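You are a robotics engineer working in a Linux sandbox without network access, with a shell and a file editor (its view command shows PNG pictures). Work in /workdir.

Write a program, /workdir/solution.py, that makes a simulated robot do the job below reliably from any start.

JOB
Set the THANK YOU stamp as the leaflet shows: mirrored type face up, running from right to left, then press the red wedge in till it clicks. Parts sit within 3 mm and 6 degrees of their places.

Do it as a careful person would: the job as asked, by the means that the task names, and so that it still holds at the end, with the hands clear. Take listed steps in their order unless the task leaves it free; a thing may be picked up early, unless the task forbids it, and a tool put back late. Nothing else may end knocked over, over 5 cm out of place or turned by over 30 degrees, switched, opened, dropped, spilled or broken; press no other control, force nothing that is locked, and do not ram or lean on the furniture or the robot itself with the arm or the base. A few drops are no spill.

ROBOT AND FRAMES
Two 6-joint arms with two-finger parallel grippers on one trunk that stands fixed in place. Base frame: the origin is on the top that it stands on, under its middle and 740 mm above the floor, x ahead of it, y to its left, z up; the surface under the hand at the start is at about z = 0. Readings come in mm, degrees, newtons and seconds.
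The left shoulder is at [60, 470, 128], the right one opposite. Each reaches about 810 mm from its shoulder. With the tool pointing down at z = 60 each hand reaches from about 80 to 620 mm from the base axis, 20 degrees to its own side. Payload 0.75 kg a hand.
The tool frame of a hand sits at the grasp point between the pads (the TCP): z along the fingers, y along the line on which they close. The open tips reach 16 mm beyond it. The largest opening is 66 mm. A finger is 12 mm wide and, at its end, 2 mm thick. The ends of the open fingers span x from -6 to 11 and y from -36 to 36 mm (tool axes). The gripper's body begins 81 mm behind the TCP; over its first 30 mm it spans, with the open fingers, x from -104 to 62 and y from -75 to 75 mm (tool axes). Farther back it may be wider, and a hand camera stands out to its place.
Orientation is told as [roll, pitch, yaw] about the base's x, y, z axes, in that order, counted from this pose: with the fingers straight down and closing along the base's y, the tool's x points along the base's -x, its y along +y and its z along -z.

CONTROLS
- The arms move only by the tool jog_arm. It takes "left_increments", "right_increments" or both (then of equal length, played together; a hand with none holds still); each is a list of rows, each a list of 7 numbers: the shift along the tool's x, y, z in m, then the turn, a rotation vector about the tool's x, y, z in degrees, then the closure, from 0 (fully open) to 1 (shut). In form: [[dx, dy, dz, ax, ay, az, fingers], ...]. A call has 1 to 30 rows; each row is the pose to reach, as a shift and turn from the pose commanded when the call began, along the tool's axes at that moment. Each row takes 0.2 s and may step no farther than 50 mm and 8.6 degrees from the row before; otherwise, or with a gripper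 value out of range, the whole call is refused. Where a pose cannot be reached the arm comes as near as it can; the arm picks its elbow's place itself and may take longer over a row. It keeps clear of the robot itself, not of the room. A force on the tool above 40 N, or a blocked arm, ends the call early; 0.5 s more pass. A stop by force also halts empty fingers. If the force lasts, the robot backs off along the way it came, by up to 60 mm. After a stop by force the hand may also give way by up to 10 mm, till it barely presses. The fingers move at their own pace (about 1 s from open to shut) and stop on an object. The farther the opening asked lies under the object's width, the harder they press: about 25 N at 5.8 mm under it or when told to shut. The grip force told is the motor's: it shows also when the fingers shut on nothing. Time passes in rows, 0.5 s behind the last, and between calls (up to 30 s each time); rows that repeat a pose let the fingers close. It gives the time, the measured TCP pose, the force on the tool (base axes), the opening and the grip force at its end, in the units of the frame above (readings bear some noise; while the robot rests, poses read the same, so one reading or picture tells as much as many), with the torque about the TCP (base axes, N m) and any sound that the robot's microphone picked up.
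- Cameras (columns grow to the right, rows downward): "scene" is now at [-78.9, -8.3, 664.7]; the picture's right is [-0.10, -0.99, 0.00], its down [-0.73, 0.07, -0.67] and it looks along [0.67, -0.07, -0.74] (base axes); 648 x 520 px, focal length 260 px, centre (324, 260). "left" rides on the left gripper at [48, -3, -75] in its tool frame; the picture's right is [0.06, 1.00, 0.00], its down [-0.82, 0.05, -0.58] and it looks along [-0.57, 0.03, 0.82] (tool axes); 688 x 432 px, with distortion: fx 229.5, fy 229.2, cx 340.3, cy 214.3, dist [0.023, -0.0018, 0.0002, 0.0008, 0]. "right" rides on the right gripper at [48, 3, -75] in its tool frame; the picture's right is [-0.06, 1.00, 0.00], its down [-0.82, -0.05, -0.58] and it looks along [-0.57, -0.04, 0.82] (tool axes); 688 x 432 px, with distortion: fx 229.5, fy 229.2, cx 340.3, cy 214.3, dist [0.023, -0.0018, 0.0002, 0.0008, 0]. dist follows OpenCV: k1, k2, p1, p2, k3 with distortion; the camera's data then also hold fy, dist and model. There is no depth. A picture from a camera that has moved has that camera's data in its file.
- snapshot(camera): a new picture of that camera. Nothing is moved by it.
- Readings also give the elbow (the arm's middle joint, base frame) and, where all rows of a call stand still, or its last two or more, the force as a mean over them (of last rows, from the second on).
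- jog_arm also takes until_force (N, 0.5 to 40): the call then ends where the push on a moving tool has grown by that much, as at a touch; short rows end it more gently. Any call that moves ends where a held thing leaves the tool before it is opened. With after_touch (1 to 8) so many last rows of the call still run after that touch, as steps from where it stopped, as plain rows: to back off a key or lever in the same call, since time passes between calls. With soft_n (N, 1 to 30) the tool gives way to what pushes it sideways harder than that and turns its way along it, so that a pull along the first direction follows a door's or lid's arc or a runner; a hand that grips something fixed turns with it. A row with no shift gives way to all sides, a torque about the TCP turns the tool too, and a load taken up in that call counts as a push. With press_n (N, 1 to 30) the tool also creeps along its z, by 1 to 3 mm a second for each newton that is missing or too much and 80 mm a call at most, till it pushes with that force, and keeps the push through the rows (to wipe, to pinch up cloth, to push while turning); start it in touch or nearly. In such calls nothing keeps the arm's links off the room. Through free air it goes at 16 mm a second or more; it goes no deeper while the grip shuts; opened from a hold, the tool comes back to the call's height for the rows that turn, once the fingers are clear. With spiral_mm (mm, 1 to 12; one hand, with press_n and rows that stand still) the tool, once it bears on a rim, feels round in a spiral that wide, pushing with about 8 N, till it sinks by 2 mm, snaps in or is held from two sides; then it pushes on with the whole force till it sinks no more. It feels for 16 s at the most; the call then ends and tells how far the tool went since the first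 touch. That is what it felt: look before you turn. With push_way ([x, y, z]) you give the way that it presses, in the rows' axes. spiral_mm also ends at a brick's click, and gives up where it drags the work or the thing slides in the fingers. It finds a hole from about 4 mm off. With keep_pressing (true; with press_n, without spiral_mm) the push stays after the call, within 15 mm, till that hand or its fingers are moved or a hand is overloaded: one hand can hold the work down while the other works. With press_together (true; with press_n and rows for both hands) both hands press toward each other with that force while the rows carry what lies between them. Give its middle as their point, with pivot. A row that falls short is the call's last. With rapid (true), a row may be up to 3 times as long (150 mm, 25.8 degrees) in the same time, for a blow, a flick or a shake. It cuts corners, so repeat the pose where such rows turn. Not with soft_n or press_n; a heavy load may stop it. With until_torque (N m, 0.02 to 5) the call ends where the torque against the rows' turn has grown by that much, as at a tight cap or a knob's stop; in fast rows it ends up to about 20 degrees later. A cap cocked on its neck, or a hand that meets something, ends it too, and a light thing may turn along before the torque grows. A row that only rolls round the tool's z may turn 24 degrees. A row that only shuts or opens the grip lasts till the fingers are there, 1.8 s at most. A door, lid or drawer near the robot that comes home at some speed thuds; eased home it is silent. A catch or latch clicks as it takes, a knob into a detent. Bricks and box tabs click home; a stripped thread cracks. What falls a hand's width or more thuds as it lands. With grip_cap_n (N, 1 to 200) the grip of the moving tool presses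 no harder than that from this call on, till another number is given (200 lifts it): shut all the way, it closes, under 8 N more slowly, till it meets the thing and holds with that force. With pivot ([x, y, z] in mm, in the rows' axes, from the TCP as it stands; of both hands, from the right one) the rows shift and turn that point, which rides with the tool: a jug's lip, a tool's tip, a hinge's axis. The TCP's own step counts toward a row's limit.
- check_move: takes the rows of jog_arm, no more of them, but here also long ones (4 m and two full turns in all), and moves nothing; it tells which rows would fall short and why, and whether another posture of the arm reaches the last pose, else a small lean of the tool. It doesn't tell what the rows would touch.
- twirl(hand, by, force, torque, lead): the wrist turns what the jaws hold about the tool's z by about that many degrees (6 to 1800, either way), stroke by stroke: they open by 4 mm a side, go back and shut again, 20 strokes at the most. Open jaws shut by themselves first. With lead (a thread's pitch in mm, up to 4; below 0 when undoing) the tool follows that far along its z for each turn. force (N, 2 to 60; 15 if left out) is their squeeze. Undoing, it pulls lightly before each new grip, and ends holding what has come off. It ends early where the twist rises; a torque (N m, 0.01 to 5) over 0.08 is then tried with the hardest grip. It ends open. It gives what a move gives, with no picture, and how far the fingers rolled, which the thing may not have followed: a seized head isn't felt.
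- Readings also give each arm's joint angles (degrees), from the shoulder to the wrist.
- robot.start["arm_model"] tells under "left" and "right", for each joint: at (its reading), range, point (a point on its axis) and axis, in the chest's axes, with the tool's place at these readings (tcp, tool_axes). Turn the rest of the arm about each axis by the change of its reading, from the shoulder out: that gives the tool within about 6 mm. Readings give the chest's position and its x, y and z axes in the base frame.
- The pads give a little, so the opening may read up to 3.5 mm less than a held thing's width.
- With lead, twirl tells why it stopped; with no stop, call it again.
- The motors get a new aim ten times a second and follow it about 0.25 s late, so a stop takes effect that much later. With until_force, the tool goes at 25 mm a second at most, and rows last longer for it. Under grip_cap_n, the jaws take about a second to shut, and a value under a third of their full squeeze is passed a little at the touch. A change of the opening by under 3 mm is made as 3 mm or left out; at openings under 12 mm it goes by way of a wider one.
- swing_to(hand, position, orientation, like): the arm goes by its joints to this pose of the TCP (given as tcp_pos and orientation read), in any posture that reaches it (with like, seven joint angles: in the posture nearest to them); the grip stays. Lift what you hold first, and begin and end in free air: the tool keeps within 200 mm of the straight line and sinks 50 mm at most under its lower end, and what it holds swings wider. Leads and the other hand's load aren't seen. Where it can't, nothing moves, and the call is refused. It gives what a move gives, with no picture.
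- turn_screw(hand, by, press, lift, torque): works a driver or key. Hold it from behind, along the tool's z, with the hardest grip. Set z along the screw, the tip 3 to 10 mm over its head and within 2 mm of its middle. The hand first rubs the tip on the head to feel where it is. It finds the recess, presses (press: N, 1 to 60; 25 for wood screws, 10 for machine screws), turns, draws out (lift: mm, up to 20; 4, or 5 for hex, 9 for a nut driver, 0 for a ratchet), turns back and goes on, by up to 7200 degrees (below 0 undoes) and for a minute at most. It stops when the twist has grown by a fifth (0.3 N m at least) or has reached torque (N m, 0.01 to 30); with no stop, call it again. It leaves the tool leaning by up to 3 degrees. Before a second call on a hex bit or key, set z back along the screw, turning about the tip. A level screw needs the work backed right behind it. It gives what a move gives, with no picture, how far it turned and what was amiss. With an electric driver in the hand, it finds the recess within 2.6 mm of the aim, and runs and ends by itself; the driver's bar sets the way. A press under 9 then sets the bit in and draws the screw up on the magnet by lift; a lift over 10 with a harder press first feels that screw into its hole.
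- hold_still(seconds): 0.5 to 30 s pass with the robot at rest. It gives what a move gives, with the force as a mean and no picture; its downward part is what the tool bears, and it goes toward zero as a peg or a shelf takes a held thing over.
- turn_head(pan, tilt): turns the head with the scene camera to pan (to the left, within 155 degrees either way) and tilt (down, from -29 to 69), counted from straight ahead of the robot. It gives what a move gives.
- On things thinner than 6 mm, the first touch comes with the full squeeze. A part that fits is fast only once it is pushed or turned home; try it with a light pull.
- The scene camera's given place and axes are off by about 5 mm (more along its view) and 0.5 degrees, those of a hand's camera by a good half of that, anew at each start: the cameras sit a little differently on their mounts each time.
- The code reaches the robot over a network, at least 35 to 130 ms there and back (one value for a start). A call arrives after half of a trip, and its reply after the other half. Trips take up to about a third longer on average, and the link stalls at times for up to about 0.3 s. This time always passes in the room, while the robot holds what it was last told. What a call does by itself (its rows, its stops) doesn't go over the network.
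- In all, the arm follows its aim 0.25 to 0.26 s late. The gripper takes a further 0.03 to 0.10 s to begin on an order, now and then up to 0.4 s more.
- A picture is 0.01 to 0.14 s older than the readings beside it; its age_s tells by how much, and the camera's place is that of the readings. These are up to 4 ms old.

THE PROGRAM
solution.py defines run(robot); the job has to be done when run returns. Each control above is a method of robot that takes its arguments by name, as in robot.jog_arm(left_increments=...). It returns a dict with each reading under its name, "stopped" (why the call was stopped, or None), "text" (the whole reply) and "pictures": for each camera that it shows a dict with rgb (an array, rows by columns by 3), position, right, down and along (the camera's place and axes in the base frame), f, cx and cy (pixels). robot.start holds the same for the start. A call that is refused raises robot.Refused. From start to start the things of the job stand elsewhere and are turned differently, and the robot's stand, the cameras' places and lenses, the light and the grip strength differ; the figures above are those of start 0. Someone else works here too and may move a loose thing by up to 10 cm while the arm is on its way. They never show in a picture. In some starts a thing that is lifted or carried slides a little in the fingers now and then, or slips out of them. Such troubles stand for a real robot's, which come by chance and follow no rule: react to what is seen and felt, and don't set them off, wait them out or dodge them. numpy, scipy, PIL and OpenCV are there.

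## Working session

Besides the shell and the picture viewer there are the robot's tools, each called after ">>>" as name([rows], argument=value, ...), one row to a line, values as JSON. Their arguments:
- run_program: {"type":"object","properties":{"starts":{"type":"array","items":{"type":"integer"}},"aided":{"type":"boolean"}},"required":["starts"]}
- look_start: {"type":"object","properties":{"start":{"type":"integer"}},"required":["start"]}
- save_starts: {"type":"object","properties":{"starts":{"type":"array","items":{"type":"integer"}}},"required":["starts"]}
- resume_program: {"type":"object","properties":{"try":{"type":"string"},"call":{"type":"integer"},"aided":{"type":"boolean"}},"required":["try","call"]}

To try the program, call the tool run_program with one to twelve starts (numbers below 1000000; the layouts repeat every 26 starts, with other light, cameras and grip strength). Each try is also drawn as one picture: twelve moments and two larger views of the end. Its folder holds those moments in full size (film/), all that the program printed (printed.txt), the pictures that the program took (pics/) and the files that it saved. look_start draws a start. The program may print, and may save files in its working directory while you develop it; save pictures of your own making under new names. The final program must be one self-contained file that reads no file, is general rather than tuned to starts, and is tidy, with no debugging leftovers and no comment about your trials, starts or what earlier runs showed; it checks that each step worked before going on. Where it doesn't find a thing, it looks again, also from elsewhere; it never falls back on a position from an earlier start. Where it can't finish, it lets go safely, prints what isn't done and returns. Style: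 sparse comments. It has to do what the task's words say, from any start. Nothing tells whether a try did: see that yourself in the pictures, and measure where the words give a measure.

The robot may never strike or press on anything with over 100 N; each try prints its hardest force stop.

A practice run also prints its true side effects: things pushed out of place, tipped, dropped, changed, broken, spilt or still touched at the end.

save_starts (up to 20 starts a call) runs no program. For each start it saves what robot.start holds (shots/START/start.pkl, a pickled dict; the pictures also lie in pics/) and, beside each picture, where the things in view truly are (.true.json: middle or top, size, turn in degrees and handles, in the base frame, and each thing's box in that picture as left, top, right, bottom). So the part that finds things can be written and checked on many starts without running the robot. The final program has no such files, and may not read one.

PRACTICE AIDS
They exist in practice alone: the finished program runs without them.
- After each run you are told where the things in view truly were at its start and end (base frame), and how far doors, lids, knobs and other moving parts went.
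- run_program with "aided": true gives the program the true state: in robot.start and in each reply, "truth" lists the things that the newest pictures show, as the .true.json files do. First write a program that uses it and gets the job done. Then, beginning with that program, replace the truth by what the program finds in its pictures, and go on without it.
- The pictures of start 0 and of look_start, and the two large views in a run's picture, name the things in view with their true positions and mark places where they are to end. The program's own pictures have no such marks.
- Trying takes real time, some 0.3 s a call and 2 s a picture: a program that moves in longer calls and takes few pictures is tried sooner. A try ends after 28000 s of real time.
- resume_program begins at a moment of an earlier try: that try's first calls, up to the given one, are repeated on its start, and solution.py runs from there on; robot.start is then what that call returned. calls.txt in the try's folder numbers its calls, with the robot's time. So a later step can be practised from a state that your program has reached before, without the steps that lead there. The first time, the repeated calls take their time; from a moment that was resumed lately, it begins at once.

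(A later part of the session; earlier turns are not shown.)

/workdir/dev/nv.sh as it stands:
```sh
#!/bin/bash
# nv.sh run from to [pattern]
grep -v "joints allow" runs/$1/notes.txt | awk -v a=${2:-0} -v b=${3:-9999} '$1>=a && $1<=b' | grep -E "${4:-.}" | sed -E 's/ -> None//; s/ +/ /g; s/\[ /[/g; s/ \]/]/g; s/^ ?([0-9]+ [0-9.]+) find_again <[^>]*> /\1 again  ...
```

```bash
cd /workdir; cat src/i_plan.py src/g_find.py
```

```text
# Planning: which hand takes a part how, and where it sets it down

GRIP_ANGLES = [a + 90 * k for k in range(4) for a in (0, 12, 24, 40, 45, 50, 66, 78)]
SPOTS = [*itertools.product((-54, 66), (-90, -45, 0, 45, 90)), *itertools.product((-40, 15, 70), (-165, 165))]
STANCE_RANKS = ((0,), (1, 4), (2, 5), (3,))
HALF_TURN = pose(turn_z(np.pi))
HOVER, SPARE, PLAY = 45, 7, 0.3


def slot(name):
    y = sum(WIDTHS[n] + PLAY for n in ROW[:ROW.index(name)]) + WIDTHS[name] / 2 - CHANNEL_END
    return pose(turn_z(-np.pi / 2), (0, y, CHANNEL_FLOOR + SHAPES[name].half[2]))


def all_grips():
    """(closing axis, tool pose) in a part's frame; grips from the top keep a little to the row's open end."""
    out = []
    for k, start in ((1, -EZ), (0, -EZ), (2, -EX)):
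        for y, angle in itertools.product((np.eye(3)[k], -np.eye(3)[k]), GRIP_ANGLES):
            z = rot(np.eye(3)[k] * rad(angle)) @ start
            top = z[2] ** 2
            tip = (1.5 - 3.5 * top) * z - 2 * EX * top ** 2 * (k == 1)
            out.append((k, tip_at(np.array([np.cross(y, z), y, z]).T, tip)))
    return out


GRIPS = all_grips()


def lean_cost(T):
    lean = math.degrees(math.acos(max(-1, min(1, -T[2, 2]))))
    return (lean / 22) ** 2 if lean < 53 else np.inf


def tight_cost(clearance):
    return 1.5 / (clearance + 0.5) if clearance > 0 else np.inf


@dataclass(eq=False)
class Move:
    arm: Arm
    grip: np.ndarray
    span: float
    cost: float
    key: tuple = ()
    opening: float = 0.0
    target: np.ndarray = None
    final: bool = False


class Planner:
    def __init__(self, arms, shape, room, failed=(), anyhow=False):
        self.arms, self.shape, self.room, self.failed, self.anyhow = arms, shape, room, failed, anyhow
        self.flips = (HERE, HALF_TURN)[:1 + shape.twofold]
        self.staged = {}

    def take_cost(self, move, T):
        """What the pick costs for its tightness; sets the opening."""
        tool, costs = T @ move.grip, {}
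        shut = move.arm.clearance(tool, move.span, self.room)
        for opening, penalty in ((move.span + 12, 0), (move.span + 7, 0.7), (move.span + 4.5, 2)):
            clearance = min(move.arm.clearance(backed(tool, d), opening, self.room) for d in (0, 9, 20, HOVER))
            costs[opening] = tight_cost(min(clearance, shut)) + penalty
            if clearance > min(1.5, shut):
                break
        move.opening = min(costs, key=costs.get)
        return min(costs.values())

    def put_cost(self, arm, tool, span):
        cost = lean_cost(tool) + max(arm.strain(tool), arm.strain(shifted(tool, 50 * EZ)))
        if cost < np.inf:
            cost += tight_cost(min(arm.clearance(shifted(tool, h * EZ), span + extra, self.room)
                                   for h, extra in ((0, 0), (0, SPARE), (12, SPARE), (40, SPARE))))
        return cost

    def reach_cost(self, move, T):
        tool = T @ move.grip
        cost = lean_cost(tool) + (0, 4, np.inf)[min(2, self.failed.count(move.key))]
        if cost < np.inf:
            cost += max(map(move.arm.strain, (tool, backed(tool, HOVER), raised(tool, 70))))
        return cost

    def moves(self):
        for (f, flip), arm, (g, (k, G)) in itertools.product(enumerate(self.flips), self.arms, enumerate(GRIPS)):
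            yield flip, k, Move(arm, flip @ G, 2 * self.shape.half[k], k == 2, (self.shape.name, arm.side, f, g))

    def plain_moves(self):
        return (move for flip, _, move in self.moves() if flip is HERE)

    def endings(self):
        """The grips with which the part can be set in its slot."""
        out = []
        for flip, k, move in self.moves():
            target = slot(self.shape.name if self.shape.name in ROW else "K") @ flip
            if k == 1 and lean_cost(target @ move.grip) < 1.5:
                cost = self.put_cost(move.arm, target @ move.grip, move.span)
                out.append(replace(move, cost=cost, target=target, final=True))
        return [move for move in out if move.cost < np.inf]

    def direct(self, T):
        best = None
        for cost, move in sorted(((m.cost + self.reach_cost(m, T), m) for m in self.endings), key=lambda o: o[0]):
            if cost < (best.cost if best else np.inf):
                move = replace(move)
                move.cost = cost + self.take_cost(move, T) + self.roll_cost(move, T, move.target)
                best = move if move.cost < (best.cost if best else np.inf) else best
        return best

    @staticmethod
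    def roll_cost(move, A, B):
        return 0.3 * abs(move.arm.joints(A @ move.grip)[5] - move.arm.joints(B @ move.grip)[5])

    def stages(self, rank):
        """The free poses of this rank on the board, with a guess of what the next move will cost from there."""
        if rank not in self.staged:
            spots = [p for p in SPOTS if self.room.distance(np.array([[*p, 33.0]]), 40)[0] > 23]
            poses = [pose(turn_z(rad(a)) @ R, (*p, BOARD_TOP - (self.shape.corners @ R[2]).min()))
                     for R in (STANCES[i] for i in STANCE_RANKS[rank]) for p in spots for a in range(0, 360, 30)]
            slant = 0.707 if rank == 3 else -0.707
            onward = self.endings if rank == 0 else [m for m in self.plain_moves() if abs(m.grip[2, 2] - slant) < 0.01]
            costs = [min((m.cost + self.reach_cost(m, T) + (self.roll_cost(m, T, m.target) if m.final else 0)
                          for m in onward), default=np.inf) + 0.5 * (abs(T[1, 3]) > 100) for T in poses]
            costs = np.minimum(costs, 20 if self.anyhow else np.inf)
            self.staged[rank] = [(cost, T) for cost, T in zip(costs, poses) if cost < np.inf]
        return self.staged[rank]

    def aside(self, takes, ranks=4):
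        """The cheapest way to set the part on the board, as upright as can be and fit to be taken on from there."""
        for rank in range(ranks if self.anyhow or self.endings else 0):
            options = []
            for move, (cost, T) in itertools.product(takes, self.stages(rank)):
                if T[2, :3] @ move.grip[:3, 2] < -0.6 and abs(T[2, :3] @ move.grip[:3, 1]) < 0.2:
                    tool = T @ move.grip
                    options.append((cost + move.cost + 4, lean_cost(tool) + move.arm.strain(tool), move, T))
            best, useful = None, {}
            for cost, guess, move, T in sorted(options, key=lambda o: o[0] + o[1]):
                if cost + guess >= (best.cost - 1 if best else np.inf):
                    break
                cost += self.put_cost(move.arm, T @ move.grip, move.span)
                if cost < (best.cost if best else np.inf):
                    if id(T) not in useful and len(useful) < (12 if rank else 60):
                        useful[id(T)] = self.anyhow or self.leads_on(T, rank)
                    best = replace(move, cost=cost, target=T) if useful.get(id(T)) else best
            if best:
                return replace(best, cost=best.cost + 30 * rank)
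        return None

    def leads_on(self, T, rank):
        """Whether the part gets further from this pose, even if it comes to rest a little turned."""
        turned = (pose(turn_z(rad(a)) @ T[:3, :3], T[:3, 3]) for a in (-6, 6))
        return all(self.aside(self.takes(P), rank) if rank else self.direct(P) for P in turned)

    def takes(self, T, cramped=False):
        """The grips that can take the part; where it is cramped, also shallow ones and those by one end."""
        out = []
        for plain in (m for m in self.plain_moves() if lean_cost(T @ m.grip) < np.inf):
            along = np.cross(T[2, :3], plain.grip[:3, 1])
            along *= np.abs(along) @ self.shape.half
            for share, rise in itertools.product((0, -0.4, 0.4, -0.75, 0.75), (0, 3)) if cramped else [(0, 0)]:
                move = replace(plain, grip=shifted(plain.grip, share * along + rise * T[2, :3]),
                               key=plain.key + (share, rise) * bool(share or rise))
                move.cost += self.reach_cost(move, T) + 5 * share ** 2 + 0.5 * rise
                move.cost += self.take_cost(move, T) if move.cost < np.inf else 0
                out.append(move)
        return [move for move in out if move.cost < np.inf]

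    def plan(self, T, cramped=False):
        direct = self.direct(T) if self.shape.name in ROW else None
        if direct and direct.cost < 6:
            return direct
        return min(filter(None, (direct, self.aside(self.takes(T, cramped)))), key=lambda m: m.cost, default=None)


# Finding the parts

STANCES = [np.eye(3), turn_y(-np.pi / 2), rot(EX * np.pi / 2), turn_y(np.pi), turn_y(np.pi / 2), rot(-EX * np.pi / 2)]
SLANTS = [turn_z(rad(a)) @ turn_y(rad(b)) for b, step in ((27, 45), (58, 30), (90, 15)) for a in range(0, 360, step)]
LYING = [turn_z(rad(a)) @ R for R in STANCES[:4] for a in range(0, 360, 20)]
TUMBLED = Rotation.from_quat(np.random.default_rng(0).normal(size=(360, 4))).as_matrix()
PITCH, SPAN, SLACK = 1.25, 13, 12


def square(n):
    u, v = np.meshgrid(*[np.arange(-n, n + 1) * PITCH] * 2)
    return np.stack([u, v, 0 * u], -1)


def letter_templates():
    keys, patterns, masks = [], [], []
    for shape in SHAPES.values():
        for a in range(0, (180 if shape.twofold else 360) * shape.typed, 15):
            P = square(SPAN).reshape(-1, 3) @ turn_z(rad(a))
            mask = np.all(np.abs(P) < shape.half - 0.5, 1)
            pattern = (shape.shade(P) - shape.shade(P)[mask].mean()) * mask
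            keys.append((shape, turn_z(rad(a))))
            patterns.append(pattern / norm(pattern))
            masks.append(mask)
    return keys, np.array(patterns, np.float32).T, np.array(masks, np.float32).T


TEMPLATES, PATTERNS, MASKS = letter_templates()


class Part:
    """A shape fitted to some views, starting from a guess of its pose."""

    def __init__(self, shape, views, guess, B, others, search=0, flat=False):
        self.shape, self.name, self.views, self.others, self.flat = shape, shape.name, views, others, flat
        fit = Fit(views, lambda v, T: shape.edges(v, T, others), guess, B, search)
        self.T, self.quality, self.mass = fit.T, fit.quality, fit.mass
        matches = [m for m in (shape.likeness(v, self.T, others) for v in views) if m is not None]
        self.match = max(matches, default=None)
        coloured, area = sum(shape.colour(v, self.T, others) for v in views)
        self.colour = (coloured + 80) / (area + 80)
        self.score = self.quality + self.colour + (self.match or 0)

    @property
    def solid(self):
        return self.T, self.shape.box

    @property
    def place(self):
        return self.T[:3, 3]

    def overlap(self):
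        P = np.vstack([apply(self.T, self.shape.dots.reshape(-1, 3)), self.place])
        return -Solids([TABLE, *FIXTURES, *self.others]).distance(P).min()

    def sure(self, match=0.7):
        if self.match is None:
            return self.quality > 0.4 and self.mass > 12 and self.colour > 0.85 and self.overlap() < 3.5
        return self.match > match and self.score > 1.4 + match and self.overlap() < 3.5

    def again(self, views, shift=2, degrees=4, search=0):
        return Part(self.shape, views, self.T, spread(shift, degrees), self.others, search)

    def on_ground(self, views, search=0):
        """The same part refitted flat on the ground, on the side that is lowest now."""
        guess = put_on_ray(views[-1], self.shape, levelled(self.T), self.place)
        B = upright_spread(guess, [2, 2, 0.1], [0.1, 0.1, 3])
        return Part(self.shape, views, guess, B, self.others, search, flat=True)

    def refit(self, view, others):
        """The part as a new view shows it, helped by the old ones where they agree; None if it isn't there."""
        self.others = others
        seen = self.again([view], 2.5, 4, 10).again([view])
        if seen.sure(0.6) and self.views:
            both = seen.again([*self.views[-2:], view])
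            seen = both if both.sure(0.6) and both.quality > 0.9 * min(seen.quality, self.quality) else seen
        seen = seen.settled()
        if self.flat and not (seen.flat and seen.sure(0.6)):
            flat = self.on_ground([view], 10)
            seen = flat if flat.sure(0.6) and (flat.score > seen.score - 0.2 or not seen.sure(0.6)) else seen
        return seen if seen.sure(0.6) else None

    def settled(self):
        """The flat pose, where that explains the views about as well."""
        if tilt(self.T) > 15:
            return self
        flat = self.on_ground(self.views)
        good = norm(flat.place - self.place) < 7 and flat.overlap() < 1.5 and flat.score > self.score - 0.2
        return flat if good else self


def tilt(T):
    """By how many degrees a part is off lying flat on one of its sides."""
    return math.degrees(math.acos(min(1, np.abs(T[2, :3]).max())))


def levelled(T):
    k = np.argmax(np.abs(T[2, :3]))
    return rot(np.cross(T[:3, k] * np.sign(T[2, k]), EZ)) @ T[:3, :3]


def upright_spread(T, shift, degrees):
    return twists_in(pose(T[:3, :3]), spread(shift, degrees))


def put_on_ray(view, shape, R, through):
    """The pose in which the shape, turned by R, rests on the ground with its middle on the ray through a point."""
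    eye, p = view.cam[:3, 3], through
    for _ in range(2):
        z = ground_height(p) - (shape.corners @ R[2]).min()
        p = eye + (through - eye) * (z - eye[2]) / (through[2] - eye[2])
    return pose(R, p)


def letter_guesses(view, seed, slants, others):
    out = []
    toward = (view.cam[:3, 3] - seed) / norm(view.cam[:3, 3] - seed)
    count = MASKS.sum(0)
    for R in (R for R in slants if R[:, 2] @ toward > 0.3):
        uv = view.pixels(apply(pose(R, seed + R[:, 2] * INK_LEVEL), square(SPAN + SLACK)))
        flat = view.at(uv, view.tone)
        wooden = cv2.blur(np.float32(view.coloured(uv, True)), (13, 13))[SPAN:-SPAN, SPAN:-SPAN].reshape(-1, 1)
        windows = np.lib.stride_tricks.sliding_window_view(flat - flat.mean(), (2 * SPAN + 1,) * 2)
        windows = windows.reshape(-1, len(PATTERNS))
        score = windows @ PATTERNS / np.sqrt(windows ** 2 @ MASKS - (windows @ MASKS) ** 2 / count + GRAIN ** 2 * count)
        score -= 0.8 * wooden
        for k in np.argsort(-score.max(0))[:4]:
            shape, turn = TEMPLATES[k]
            T = put_on_ray(view, shape, R @ turn, seed + R @ square(SLACK).reshape(-1, 3)[score[:, k].argmax()])
            coloured, area = shape.colour(view, T, others)
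            out.append((score[:, k].max() - 0.4 * (area - coloured) / (area + 150), shape, T))
    return [g[1:] for g in sorted(out, key=lambda g: -g[0])[:8] if g[0] > 0.4]


def read_letter(view, seed, others):
    """The block near the seed whose type face the view shows, or None."""
    found, best = [], None
    for slants in ([np.eye(3)], SLANTS):
        for _ in range(2):
            for shape, T in letter_guesses(view, seed, slants, others):
                part = Part(shape, [view], T, upright_spread(T, [2.5, 2.5, 4], 8), others, 10).again([view]).settled()
                found += [part] if part.match and part.sure() else []
            best = max(found, key=lambda p: p.score + p.mass / 80, default=None)
            if not best or norm(best.place - seed) < 6:
                break
            seed = best.place
        if best and best.match > 0.85 and best.quality > 0.5:
            break
    return best


def colour_blob(view, seed, wooden, others):
    """The middle of the wooden or else red patch at the seed, and its area."""
    ray = seed - view.cam[:3, 3]
    grid = square(16)[..., :2] @ np.linalg.svd(ray[None])[2][1:]
    area = 0
    for _ in range(3):
        uv = view.pixels(seed + grid)
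        hit = cv2.morphologyEx(np.uint8(view.coloured(uv, wooden)), cv2.MORPH_OPEN, np.ones((5, 5), np.uint8))
        P = seed + grid[(hit > 0) & view.sees(uv) & (norm(grid, axis=2) < 18)]
        P = P[~hidden(P + 0.2 * (P - view.cam[:3, 3]), view.cam[:3, 3], others)]
        area = len(P) * PITCH ** 2
        seed = P.mean(0) if area else seed
    return seed, area


def match_outline(shapes, views, seed, others):
    """The part that best explains the outline at the seed in two or more views, or None."""
    middle, area = colour_blob(views[-1], seed, shapes[0].typed, others)
    if area < 150:
        return None
    for turns, degrees in ((LYING, [3, 3, 8]), (TUMBLED, 10))[:len(views) - 1]:
        found = []
        for shape, R in itertools.product(shapes, turns):
            T = put_on_ray(views[-1], shape, R, middle)
            if all(shape.facing(v, T)[-1] < 0.4 for v in views) or not shape.typed:
                found.append(Part(shape, views, T, upright_spread(T, [2, 2, 1], degrees), others))
        found = sorted(found, key=lambda p: -p.quality - p.colour)[:10]
        found = [p.again(views, 2.5, 10, 10).again(views).settled() for p in found]
        if any(p.sure() for p in found):
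            return max((p for p in found if p.sure()), key=lambda p: p.quality + p.colour)
    return None


class Overview:
    """A picture laid flat in the board's frame, and what stands out in it."""
    STEP = 2.5
    GRID = np.stack([*np.meshgrid(np.arange(-260, 290, STEP), np.arange(-500, 500, STEP), indexing="ij"),
                     np.full((220, 400), 16.0)], -1)

    def __init__(self, view, board, screens, first=None):
        self.view = view
        uv = view.pixels(self.GRID)
        self.img = np.dstack([np.log(view.at(uv).mean(2) + 25), 1.2 * view.at(uv, view.hue)])
        odd = np.minimum(*[norm(self.img - median_filter(self.img, size), axis=2) for size in ((41, 1, 1), (1, 41, 1))])
        table = ~self.covered([SLAB, *RIMS], 1)
        hue = np.where(table, self.img[..., 1], np.median(self.img[table, 1]))
        odd = np.maximum(odd * ~self.covered(RIMS, 0), 2 * (hue - median_filter(hue, 17)))
        holder = self.covered([(HERE, box((-36, 36), (-114, 114), (0, 32)))], 2)
        change = self.img - (first or self).img
        odd[holder] = 0.6 * norm(change - np.median(change[holder], 0), axis=2)[holder]
        self.odd = np.clip(median_filter(odd, 3) / 0.07 - 0.9, 0, 1)
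        where = apply(board, self.GRID)
        self.open = view.sees(uv) & ~self.covered(screens, 2) & (where[..., 0] > -10) & (np.abs(where[..., 1]) < 500)

    def covered(self, solids, grow):
        mask = np.zeros(self.GRID.shape[:2], np.uint8)
        eye = self.view.cam[:3, 3]
        for T, corners in solids:
            P = apply(T, list(itertools.product(*corners.T))) - eye
            cells = ((eye + P * (16 - eye[2]) / P[:, 2:] - self.GRID[0, 0]) / self.STEP)[:, 1::-1]
            cv2.fillConvexPoly(mask, cv2.convexHull(np.rint(cells).astype(np.int32)), 1)
        return cv2.dilate(mask, np.ones((2 * grow + 1,) * 2, np.uint8)) > 0

    def shows(self, part):
        inside = self.covered([part.solid], 0)
        return (self.odd[inside] * self.open[inside]).sum() > 0.15 * self.open[inside].sum() - 2

    def seeds(self, known, least):
        """The places of the things that stand out and aren't known yet, strongest first."""
        odd = self.odd * (self.open & ~self.covered(known, 2))
        mass = cv2.GaussianBlur(odd, (0, 0), 3.2)
        peaks = np.argwhere((mass == maximum_filter(mass, 11)) & (mass > least))
        peaks = sorted(peaks, key=lambda c: -mass[tuple(c)])
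        return [put_on_ray(self.view, SHAPES["N"], np.eye(3), self.GRID[tuple(c)])[:3, 3] for c in peaks]
```

```bash
cd /workdir; ls runs/029_start141 | head; ls runs/029_start141/pics | sed -n 1,40p; head -c 3000 runs/029_start141/printed.txt; W=230 dev/nv.sh 029_start141 0 40 '.' | head -80; cat dev/crop.py
```

```text
calls.txt
film
film.png
log.pkl
notes.txt
pics
printed.txt
solution.py
000_left.json
000_left.png
000_right.json
000_right.png
000_scene.json
000_scene.png
002_left.json
002_left.png
004_right.json
004_right.png
005_scene.json
005_scene.png
008_right.json
008_right.png
010_right.json
010_right.png
013_right.json
013_right.png
015_right.json
015_right.png
017_right.json
017_right.png
020_right.json
020_right.png
024_right.json
024_right.png
029_left.json
029_left.png
032_left.json
032_left.png
034_left.json
034_left.png
037_left.json
037_left.png
039_left.json
039_left.png
042_left.json
042_left.png
045_left.json
045_left.png
CK[0] > LIMIT['time']: raise TimeoutError('dev limit')
                                                                                         ^^^^^^^^^^^^^^^^^^^^^^^^^^^^^^^
TimeoutError: dev limit

calls 800 sim 1406 real 2914 cpu 447 mishaps ['800back (most recent call last):\n  File "soluti']
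 4 3.5 > survey T
 6 9.4 travel [4.5 -60. 111.] az-180 lean0 66.0 miss [-0.2 -0.8 0.6]  F[1.1, 0.7, 3.0] 
 7 9.4 look True [3.1 1.5 3.3 1. 2.4 -2.1]
 8 13.8 travel [0. -69.8 96.6] az-100 lean15 66.0 miss [0.6 -0.5 -0.5]  F[0.7, 1.1, 4.6] 
 10 17.0 travel [8.9 -247.3 126.4] az-150 lean0 66.0 miss [0.9 2.1 0.8]  F[0.3, 1.4, 3.2] 
 11 17.0 look True [-1.6 0.4 0.3 0.1 0.1 -0.]
 11 17.0 look_at [-0. -248.6 20.5] None -> view[-34. -266. 203.] (0.8s)
 11 17.0 examine [-0. -248.6 20.5] -> <A [-0.8 -247.3 20.5] yaw113 tilt0 flat m0.96 q0.74 n1 | err [0.2 -0.3 0.] yaw113 tilt0> (1.0s)
 12 19.0 travel [-43.3 -244.8 126.4] az-150 lean0 66.0 miss [1. 1.1 -0.1]  F[0.3, 0.4, 3.6] 
 13 19.0 look_at [-52.1 -246.1 20.5] None -> view[-85. -264. 202.] 
 13 19.0 examine [-52.1 -246.1 20.5] -> <K [-50.9 -245.2 20.5] yaw-16 tilt0 flat m0.96 q0.71 n1 | err [0.1 -0.2 0.] yaw-16 tilt0> 
 14 21.4 travel [-87.2 -322.7 118.4] az-150 lean0 66.0 miss [-1.8 0.8 1.1]  F[-0.1, 0.2, 2.9] 
 15 21.4 look_at [-96.1 -324. 12.5] None -> view[-131. -343. 195.] 
 15 21.4 examine [-96.1 -324. 12.5] -> <U [-88.7 -329.2 12.5] yaw32 tilt0 flat m0.97 q0.68 n1 | err [0.3 -0.2 -0.] yaw33 tilt0> 
 15 21.4 examine [34.6 -321.5 12.5] -> <H [39.3 -328.4 12.5] yaw7 tilt0 flat m0.97 q0.63 n1 | err [0.3 -0.4 0.] yaw-173 tilt0> 
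 15 21.4 examine [49.6 -211.4 20.5] -> <L [55.2 -213.2 20.5] yaw-88 tilt0 flat m0.94 q0.77 n1 | err [0.2 -0.2 -0.] yaw-87 tilt0> 
 16 24.5 travel [-132.5 -181.9 118.4] az-150 lean0 66.0 miss [1.7 -1.8 -1.5]  F[1.0, 0.8, 3.3] 
 17 24.5 look_at [-141.3 -183.2 12.5] None -> view[-173. -204. 192.] 
 19 31.5 travel [-86.5 -179.9 80.4] az0 lean25 66.0 miss [1.3 -0. 0.4]  F[0.6, 0.7, 3.4] 
 20 31.5 look_at [-141.3 -183.2 12.5] -> view[-11. -183. 129.] 
 20 31.5 examine [-141.3 -183.2 12.5] -> <wedge [-139.6 -182.4 7.] yaw-8 tilt90 flat m0.00 q0.68 n2 | err [0.4 -0.4 -0.] yaw36 tilt90> (2.1s)
 23 43.4 travel [4.5 60. 111.] az180 lean0 66.0 miss [0.3 -1.2 0.3]  F[0.5, -1.4, 3.4] 
 24 43.4 look True [-3.5 1.5 -0.1 -0.4 -0.4 1.2]
 25 47.5 travel [0. 69.8 96.6] az100 lean15 66.0 miss [-0.5 0.3 -0.4]  F[0.1, -0.5, 3.1] 
 27 50.9 travel [23.4 167.4 124.1] az150 lean0 66.0 miss [1.7 -0. -0.2]  F[0.7, -0.7, 2.8] 
 28 50.9 look_at [12.4 170.9 20.5] None -> view[-20. 191. 201.] (1.0s)
 28 50.9 examine [12.4 170.9 20.5] -> <N [11.8 172.2 20.5] yaw149 tilt0 flat m0.94 q0.72 n1 | err [-0.2 0.2 0.] yaw-31 tilt0> (1.1s)
 29 53.1 travel [-13.9 209.6 124.1] az150 lean0 66.0 miss [-1.1 -0.7 0.4]  F[0.4, -0.5, 3.5] 
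 30 53.1 look_at [-24.8 213.1 20.5] None -> view[-59. 232. 202.] 
 30 53.1 examine [-24.8 213.1 20.5] -> <E [-25. 213.1 20.5] yaw-94 tilt0 flat m0.94 q0.68 n1 | err [-0. 0.1 0.] yaw-95 tilt0> 
 31 55.6 travel [-29.8 321.1 116.1] az150 lean0 66.0 miss [0.6 1.1 0.8]  F[0.6, -0.6, 2.8] 
 32 55.6 look_at [-40.8 324.6 12.5] None -> view[-74. 345. 194.] 
 33 61.4 travel [-43.3 272.3 80.4] az-90 lean25 66.0 miss [-0.3 -1.2 -0.4]  F[1.1, -1.0, 3.3] 
 34 61.4 look_at [-40.8 324.6 12.5] -> view[-40. 193. 129.] 
 34 61.4 examine [-40.8 324.6 12.5] -> <unread block [-38.9 327.6 10.8] yaw-91 tilt180 flat m0.00 q0.55 n2> (2.3s)
 34 61.4 examine [4.4 342.2 12.5] -> <O [6.2 343.8 12.5] yaw27 tilt0 flat m0.97 q0.70 n1 | err [0.2 0.8 0.] yaw-156 tilt0> 
 35 66.6 travel [47. 340.6 116.1] az-60 lean0 66.0 miss [-1.5 0.8 -0.]  F[1.7, 0.8, 2.8] 
 36 66.6 look_at [54.7 332.1 12.5] None -> view[73. 299. 193.] 
 36 66.6 examine [54.7 332.1 12.5] -> <Y [56.9 337.3 12.5] yaw59 tilt0 flat m0.96 q0.52 n1 | err [0.9 0.3 0.] yaw59 tilt0> 
 37 69.7 travel [117.4 164.6 116.1] az-60 lean0 66.0 miss [-0.9 0.1 -1.3]  F[0.9, -1.2, 2.4] 
 38 69.7 look_at [125.1 156.2 12.5] None -> view[143. 123. 192.] 
 38 69.7 examine [125.1 156.2 12.5] -> <T [136. 157.4 12.5] yaw81 tilt0 flat m0.97 q0.66 n1 | err [-0. 0.4 0.] yaw81 tilt0> 
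 38 69.7 plan [136. 157.4 12.5] az81 lean0 False -> <left ('T', 'left', 0, 31) cost2.1 open36 FINAL [0. -84.5 32.5] az-90 lean0> 
 38 69.7 > take <T [136. 157.4 12.5] yaw81 tilt0 flat m0.97 q0.66 n1 | err [-0. 0.4 0.] yaw81 tilt0> <left ('T', 'left', 0, 31) cost2.1 open36 FINAL [0. -84.5 32.5] az-90 lean0> 131
 39 72.8 travel [134.3 147. 74.9] az-99 lean12 36.0 miss [0.3 -0.7 -0.]  F[1.7, -0.8, 3.4] 
40 72.8 again view[127. 83. 141.] -> <T [135.9 157.3 12.5] yaw81 tilt0 flat m0.97 q0.62 n2 | err [-0.1 0.3 -0.] yaw81 tilt0> 
"""crop.py out RUN:call[:x,y,z[:half]] ...  crops of calibrated hand views round a board point"""
import sys,pickle,cv2,numpy as np,glob
exec(''.join(open(f).read() for f in sorted(glob.glob('/workdir/src/[ab]*.py'))))
def load(run,call):
    d=next(v for v in pickle.load(open(f'/workdir/runs/{run}/views.pkl','rb')) if v['call']==call)
    v=View(dict(rgb=cv2.imread(d['file'])[:,:,::-1].copy(),f=d['focal'][0],fy=d['focal'][1],cx=d['centre'][0],cy=d['centre'][1],dist=d['dist'],right=d['cam'][:3,0],down=d['cam'][:3,1],along=d['cam'][:3,2],position=d['cam'][:3,3]))
    return v,d
if __name__=='__main__':
    ims=[]
    for a in sys.argv[2:]:
        run,call,*rest=a.split(':'); v,d=load(run,int(call)); im=cv2.imread(d['file'])
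        p=np.array(eval(rest[0])) if rest else np.array([0,0,30.]); h=int(rest[1]) if len(rest)>1 else 70
        u,w=np.rint(v.pixels(p)).astype(int); im=cv2.copyMakeBorder(im,400,400,400,400,0)[w+400-h:w+400+h,u+400-h:u+400+h]
        im=cv2.resize(im,(400,400),interpolation=cv2.INTER_CUBIC); cv2.putText(im,a[4:].split(':')[0]+' '+call,(5,15),0,.5,(0,0,255)); ims.append(im)
    n=min(4,len(ims)); ims+=[0*ims[0]]*(-len(ims)%n)
    cv2.imwrite(sys.argv[1],np.vstack([np.hstack(ims[i:i+n]) for i in range(0,len(ims),n)]))
```

```bash
cd /workdir; python3 -c "
import cv2,numpy as np
a=cv2.imread('runs/029_start141/pics/032_left.png');b=cv2.imread('runs/029_start141/pics/034_left.png')
f=lambda i:cv2.resize(i[114:314,240:440],(600,600),interpolation=cv2.INTER_CUBIC)
cv2.imwrite('pics/x.png',np.hstack([f(a),f(b)]))
"; W=230 dev/nv.sh 007_start11 0 60 'examine' 2>/dev/null | head; ls runs | grep 'start11$'; sed -n 1,146p src/f_shape.py
```

```text
007_start11
018_start11
025_start11


# The parts: x across the row, y toward the letter's top, z out of the type face

ROW = ("T", "H", "A", "N", "K", "heart", "Y", "O", "U", "wedge")
WIDTHS = dict(T=15, H=20, A=18, N=19, K=17, heart=22, Y=16, O=21, U=19, wedge=14, E=14, L=13)
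UNREAD = "unread block"
ARC = np.linspace(0, 2 * np.pi, 49)
STROKES = dict(
    T=[[(-1, 1), (1, 1)], [(0, 1), (0, -1)]],
    H=[[(-1, -1), (-1, 1)], [(1, -1), (1, 1)], [(-1, 0), (1, 0)]],
    A=[[(-1, -1), (0, 1), (1, -1)], [(-0.65, -0.33), (0.65, -0.33)]],
    N=[[(-1, 1), (-1, -1), (1, 1), (1, -1)]],
    K=[[(1, -1), (1, 1)], [(1, -0.24), (-1, 1)], [(0.3, 0.18), (-1, -1)]],
    Y=[[(-1, 1), (0, 0), (1, 1)], [(0, 0), (0, -1)]],
    O=[np.c_[np.cos(ARC), np.sin(ARC)]],
    U=[[(1, 1), *np.c_[np.cos(ARC[:25]), -0.22 - 0.78 * np.sin(ARC[:25])], (-1, 1)]],
    E=[[(-1, 1), (1, 1), (1, -1), (-1, -1)], [(1, 0), (-0.5, 0)]],
    L=[[(1, 1), (1, -1), (-1, -1)]])
INK_SCALE, INK_HALF = 10, 250
WOOD_TOP, PLATE_TOP, INK_LEVEL = 9.0, 10.8, 11.5
TAPER = (6.5, 3.0, 1.0)


def draw_ink(name):
    ink = np.zeros((2 * INK_HALF + 1,) * 2, np.uint8)
    if name == "heart":
        y = 2.5 + 13 * np.cos(ARC) - 5 * np.cos(2 * ARC) - 2 * np.cos(3 * ARC) - np.cos(4 * ARC)
        curve = 0.6 * np.c_[16 * np.sin(ARC) ** 3, y]
        return cv2.fillPoly(ink, [np.rint(curve * INK_SCALE + INK_HALF).astype(np.int32)], 1)
    for line in STROKES[name]:
        curve = np.array(line) * [WIDTHS[name] / 2 - 2.8, 8.4]
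        cv2.polylines(ink, [np.rint(curve * INK_SCALE + INK_HALF).astype(np.int32)], False, 1, round(2.7 * INK_SCALE))
    return ink


class Shape:
    def __init__(self, name, width):
        self.name, self.typed, self.letter = name, name != "wedge", None
        self.half = np.array([width, 24, 25 if self.typed else 21]) / 2
        self.twofold = name in ("H", "N", "O", "wedge")
        x, y, z = self.half
        self.box = box((-x, x), (-y, y), (-z, PLATE_TOP + 0.3 if self.typed else z))
        rise, dx, dy = TAPER
        rings = ([(x - 0.3, y - 0.3, -z), (x - 0.2, y - 0.2, WOOD_TOP), (x - 0.3, y - 0.3, PLATE_TOP)] if self.typed
                 else [(x - dx, y - dy, -z), (x, y, rise - z), (x, y, z)])
        signs = ((-1, -1), (1, -1), (1, 1), (-1, 1))
        self.corners = np.array([(a * s, b * t, c) for a, b, c in rings for s, t in signs])
        walls = [(k + i, k + (i + 1) % 4, k + 4 + (i + 1) % 4, k + 4 + i) for k in (0, 4) for i in range(4)]
        faces = [(3, 2, 1, 0), *walls, (8, 9, 10, 11)]
        loops = self.corners[np.array(faces)]
        self.middles = loops.mean(1)
        self.normals = np.cross(loops[:, 2] - loops[:, 0], loops[:, 3] - loops[:, 1])
        self.areas = norm(self.normals, axis=1) / 2
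        self.normals /= 2 * self.areas[:, None]
        self.pale = (np.arange(10) >= 5) & self.typed
        shares = [(0.14 + 0.18 * i, 0.14 + 0.18 * j) for i in range(5) for j in range(5)]
        self.dots = np.array([[(1 - u) * (1 - v), u * (1 - v), u * v, (1 - u) * v] for u, v in shares]) @ loops
        owner = {(f[i - 1], f[i]): n for n, f in enumerate(faces) for i in range(4)}
        body, between = [], []
        for (a, b), n in owner.items():
            if a < b:
                body.append(edge(self.corners[a], self.corners[b], EZ, ANY, 2.5))
                between += [sorted((n, owner[b, a]))] * len(body[-1])
        self.body, self.between = np.vstack(body), np.array(between)
        self.body[:, 6:9] = -self.body[:, :3] / norm(self.body[:, :3], axis=1, keepdims=True)
        if self.typed and name != UNREAD:
            ink = draw_ink(name)
            self.letter = self.trace(ink)
            self.ink = cv2.GaussianBlur(ink.astype(np.float32), (0, 0), 0.7 * INK_SCALE)
            u, v = np.meshgrid(np.arange(1 - x, x - 0.9), np.arange(1 - y, y - 0.9))
            self.face = np.c_[u.ravel(), v.ravel(), np.full(u.size, INK_LEVEL)]

    @staticmethod
    def trace(ink):
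        out = []
        for c in cv2.findContours(ink, cv2.RETR_LIST, cv2.CHAIN_APPROX_NONE)[0]:
            c = (c[:, 0] - INK_HALF) / INK_SCALE
            t = (np.roll(c, -4, 0) - np.roll(c, 4, 0))[::18]
            t /= norm(t, axis=1, keepdims=True)
            zero = np.zeros(len(t))
            dark = np.tile(DARK, (len(t), 1)) / 3 ** 0.5
            out.append(np.c_[c[::18], zero, t, zero, t[:, 1], -t[:, 0], zero, dark, zero + 1])
        return np.vstack(out)

    def shade(self, P):
        return -self.ink[tuple(np.rint(P[:, 1::-1].T * INK_SCALE + INK_HALF).astype(int))]

    def facing(self, view, T):
        eye = apply(inv(T), view.cam[:3, 3])
        return ((eye - self.middles) * self.normals).sum(1) / norm(eye)

    def edges(self, view, T, others=()):
        """The edges that the view should show, each with the colour step against what lies behind it."""
        eye, facing = view.cam[:3, 3], self.facing(view, T)
        shown, pale = (facing > 0.02)[self.between], self.pale[self.between]
        outline = shown.sum(1) == 1
        E = self.body.copy()
        P = apply(T, E[:, :3])
        on_board = over_board(P + (P - eye) * (BOARD_TOP - P[:, 2:]) / np.minimum((P - eye)[:, 2:], -1e-3))
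        tints = [(1.15, 0.3, -1.6), (0.7, 0.68, 0.2)] if self.typed else [(0.45, -0.65, -0.6), (0.86, -0.4, -0.3)]
        E[outline, 9:12] = np.array(tints)[on_board[outline].astype(int)]
        if self.typed:
            rim, seam = outline & pale.all(1), (pale.sum(1) == 1) & shown[:, 0]
            E[rim, 9:12] = 3 ** -0.5
            E[seam, 6:12] = [0, 0, -1, 1.0, 0.25, -1.5]
            E = E[np.where(pale.any(1), seam | rim & on_board, outline)]
            if self.letter is not None and facing[-1] > 0.25:
                L = self.letter.copy()
                near_side = ((apply(inv(T), eye) - L[:, :3]) * L[:, 6:9]).sum(1) < 0
                L[:, 2] = np.where(near_side, PLATE_TOP, self.half[2] - 0.3)
                E = np.vstack([E, L])
        else:
            crease = (self.normals[self.between].prod(1).sum(1) < 0.95) & (facing > 0.15)[self.between].all(1)
            E[crease, 12] = 0.5
            E = E[outline | crease]
        return E[~hidden(apply(T, E[:, :3]), eye, [*others, *HOLDER])]

    def colour(self, view, T, others=()):
        """The area of the body that shows in its own colour, and the area that should."""
        facing = self.facing(view, T)
        shown = (facing > 0.15) & ~self.pale
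        if not shown.any():
            return np.zeros(2)
        P = apply(T, self.dots[shown].reshape(-1, 3))
        uv = view.pixels(P)
        area = np.repeat((facing * self.areas)[shown] / 25, 25) * view.sees(uv)
        area *= ~hidden(P, view.cam[:3, 3], [*others, *HOLDER, SLAB])
        return np.array([area @ view.coloured(uv, self.typed), area.sum()])

    def likeness(self, view, T, others=()):
        """How well the type face matches the picture; None where the picture doesn't show that face."""
        if self.letter is None or self.facing(view, T)[-1] < 0.3:
            return None
        P = apply(T, self.face)
        uv = view.pixels(P)
        shown = view.sees(uv) & ~hidden(P, view.cam[:3, 3], [*others, *HOLDER, SLAB])
        if shown.mean() < 0.6:
            return None
        seen, model = view.at(uv[shown], view.tone), self.shade(self.face[shown])
        correlation = np.mean((seen - seen.mean()) * model) / (model.std() * math.hypot(seen.std(), GRAIN))
        return float(correlation - 0.4 * view.coloured(uv[shown], True).mean())


SHAPES = {name: Shape(name, width) for name, width in WIDTHS.items()}
UNREAD_SHAPES = {name: Shape(UNREAD, WIDTHS[name]) for name in ROW[:-1]}
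```

View /workdir/pics/x.png

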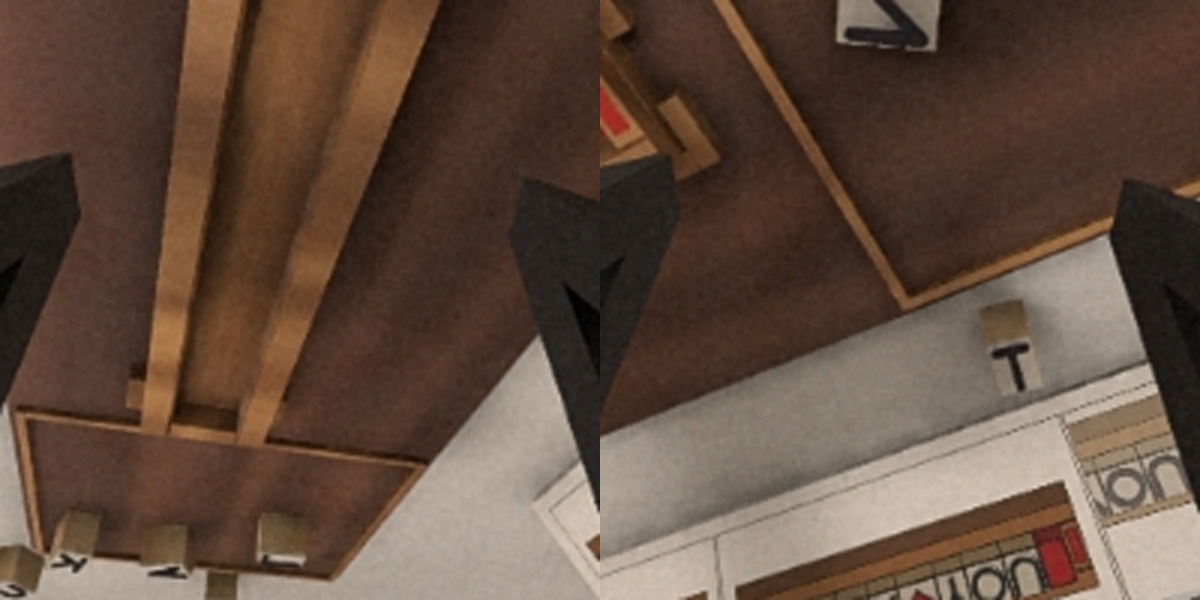

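```bash
cd /workdir; W=230 dev/nv.sh 018_start11 0 400 'heart|unread' 2>/dev/null | head -20; cat dev/replay.py; cat dev/t21.py
```

```text
 34 61.1 examine [-38.3 329.6 12.5] -> <heart [-39.2 329.6 10.8] yaw-91 tilt90 flat m0.79 q0.47 n2 | err [-0.2 0.6 -0.2] yaw88 tilt90> (1.3s)
144 222.2 > survey heart
146 226.4 plan [-39.2 329.6 10.8] az-91 lean90 -> <left ('heart', 'left', 0, 129) cost40.5 open37 aside [-54. 0. 18.8] az-30 lean90> (5.5s)
146 226.4 > take <heart [-39.2 329.6 10.8] yaw-91 tilt90 flat m0.79 q0.47 n2 | err [-0.2 0.6 -0.2] yaw88 tilt90> <left ('heart', 'left', 0, 129) cost40.5 open37 aside [-54. 0. 18.8] az-30 lean90>
148 235.5 again view[-52. 326. 156.] -> <heart [-39.3 329.6 10.8] yaw-114 tilt90 flat m0.79 q0.48 n3 | err [-0.3 0.6 -0.2] yaw88 tilt90> 
153 240.8 took True 
160 251.3 again view[-63. -25. 159.] -> <heart [-53.2 -0.1 18.8] yaw22 tilt90 flat m0.00 q0.73 n1 | err [-0.2 0.9 -0.2] yaw149 tilt90> 
160 251.3 plan [-53.2 -0.1 18.8] az22 lean90 -> <left ('heart', 'left', 0, 36) cost13.3 open36 aside [-54. 45. 20.5] az-120 lean0> (1.0s)
160 251.3 > take <heart [-53.2 -0.1 18.8] yaw22 tilt90 flat m0.00 q0.73 n1 | err [-0.2 0.9 -0.2] yaw149 tilt90> <left ('heart', 'left', 0, 36) cost13.3 open36 aside [-54. 45. 20.5] az-120 lean0>
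163 263.6 again view[-111. 38. 148.] -> <heart [-53.2 -0.7 18.8] yaw100 tilt90 flat m0.81 q0.58 n2 | err [-0.2 0.3 -0.2] yaw149 tilt90> 
168 268.8 took True 
176 285.7 again view[-101. -39. 95.] -> <heart [-54.9 45.3 20.5] yaw-120 tilt0 flat m0.83 q0.58 n1 | err [-0.9 0.3 -0.] yaw-120 tilt0> 
176 285.7 plan [-54.9 45.3 20.5] az-120 lean0 -> <left ('heart', 'left', 0, 0) cost0.7 open36 FINAL [0. 9.5 32.5] az-90 lean0> 
176 285.7 > take <heart [-54.9 45.3 20.5] yaw-120 tilt0 flat m0.83 q0.58 n1 | err [-0.9 0.3 -0.] yaw-120 tilt0> <left ('heart', 'left', 0, 0) cost0.7 open36 FINAL [0. 9.5 32.5] az-90 lean0>
179 294.2 again view[-37. 87. 163.] -> <heart [-54.9 45.4 20.5] yaw-120 tilt0 flat m0.97 q0.62 n2 | err [-0.9 0.4 -0.] yaw-120 tilt0> 
184 299.4 took True 
194 311.0 again view[-1. 53. 171.] -> <heart [-0.1 8.7 32.5] yaw-90 tilt0 flat m0.98 q0.72 n1 | err [-0.1 -0.3 0.] yaw-90 tilt0> 
"""replay.py RUN [solution]: feed a try's logged replies to its program; saves the calibrated views."""
import sys,pickle,cv2,numpy as np,types,os
import glob
def files(run):
    log=pickle.load(open(f'/workdir/runs/{run}/log.pkl','rb'))['log']
    F=sorted(glob.glob(f'/workdir/runs/{run}/pics/*.png'),key=lambda f:int(os.path.basename(f).split('_')[0]))[3:]
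    calls=[i+1 for i,l in enumerate(log) if l[2]!='refused' and l[2]['pictures']]
    assert len(calls)==len(F),(len(calls),len(F))
    return dict(zip(calls,F))
class Robot:
    class Refused(Exception): pass
    def __init__(s,run):
        s.run=run; d=pickle.load(open(f'/workdir/runs/{run}/log.pkl','rb')); s.log=d['log']; s.start=d['start']; s.i=0; s.files=files(run)
    def __getattr__(s,name):
        def call(**kw):
            if s.i>=len(s.log) or s.log[s.i][0]!=name: raise TimeoutError('replay ends at %d'%s.i)
            r=s.log[s.i][2]; s.i+=1
            if r=='refused': raise s.Refused('refused')
            r=dict(r); r['pictures']={c:{**p,'rgb':cv2.imread(s.files[s.i])[:,:,::-1].copy()} for c,p in r['pictures'].items()}
            return r
        return call
def replay(run,sol=None):
    m=types.ModuleType('sol'); sys.modules['sol']=m; G=m.__dict__
    exec(open(sol or f'/workdir/runs/{run}/solution.py').read(),G); G['OFFLINE']=True
    out=[]; look=G['Job'].look
    def spy(self,arm):
        v=look(self,arm); n=len(G['LOG'])
        out.append(dict(call=n,file=self.robot._r.files[n],side=arm.side,cam=v.cam,mount=arm.mount,width=arm.width,placed=v.placed,focal=v.focal,centre=v.centre,dist=v.dist,
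             truth={k:G['true_at'](k) for k in G['TRUTH']},load=arm.load and (arm.load[0].name,arm.load[1]),parts={p.name:p.T for p in self.parts}))
        return v
    G['Job'].look=spy
    G["LIMIT"]["time"]=float(os.environ.get("T",9999)); G["run"](Robot(run))
    return G,out
if __name__=='__main__':
    for run in sys.argv[1:]:
        G,out=replay(run); pickle.dump(out,open(f'/workdir/runs/{run}/views.pkl','wb')); print(run,len(out))
import sys,glob,pickle,time
sys.path.insert(0,'/workdir/dev')
from crop import load
exec(''.join(open(f).read() for f in sorted(glob.glob('/workdir/src/*.py'))))
np.set_printoptions(precision=1,suppress=True,linewidth=170)
def view(run,c):
    v0,d=load(run,c); v=View.__new__(View); v.__dict__=v0.__dict__; mask_fingers(v,d['mount'],d['width']); return v,d
def mo(shapes, views, seed, others, turns, deg, keep):
    middle, area = colour_blob(views[-1], seed, shapes[0].typed, others)
    if area < 150: return None
    found = []
    for shape, R in itertools.product(shapes, turns):
        T = put_on_ray(views[-1], shape, R, middle)
        if all(shape.facing(v, T)[-1] < 0.4 for v in views) or not shape.typed:
            found.append(Part(shape, views, T, upright_spread(T, [2.5, 2.5, 2], deg), others))
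    found = sorted(found, key=lambda p: -p.quality - p.colour)[:keep]
    found = [p.again(views, 2.5, 10, 10).again(views).settled() for p in found]
    return max((p for p in found if p.sure()), key=lambda p: p.quality + p.colour, default=None)
for run,calls,seed,n in (('025_start4',(94,97,99,102),(-2.7,-59.7,32.5),'H'),('025_start11',(113,116,118,120),(-1.8,-55,32.5),'H'),('027_start51',(49,51,54,57),(155.5,77.9,12.5),'T')):
    V=[view(run,c) for c in calls]; d=V[0][1]
    others=[(T,SHAPES[n].box) for n,T in d['parts'].items()]
    print(run,d['truth'][n])
    for k in (3,4):
      for N,s in ((300,0),(300,1),(600,2),(600,3)):
        t=time.time(); p=mo([UNREAD_SHAPES[n]],[v for v,_ in V[:k]],np.array(seed),others,Rotation.random(N,random_state=s).as_matrix(),10,12)
        print(k,N,p and (p.place,p.T[:3,2],'%.2f %.2f %.1f'%(p.quality,p.colour,p.overlap())),round(time.time()-t,1))
```

```bash
cd /workdir; export OMP_NUM_THREADS=1; mkdir -p /tmp/w && cd /tmp/w && T=75 python3 /workdir/dev/replay.py 029_start141 2>&1 | tail -3; cd /workdir; python3 dev/crop.py pics/x.png 029_start141:32:-39,329,11:45 029_start141:34:-39,329,11:45
```

```text
calls 43 sim 75 real 9 cpu 9 mishaps []
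029_start141 16
```

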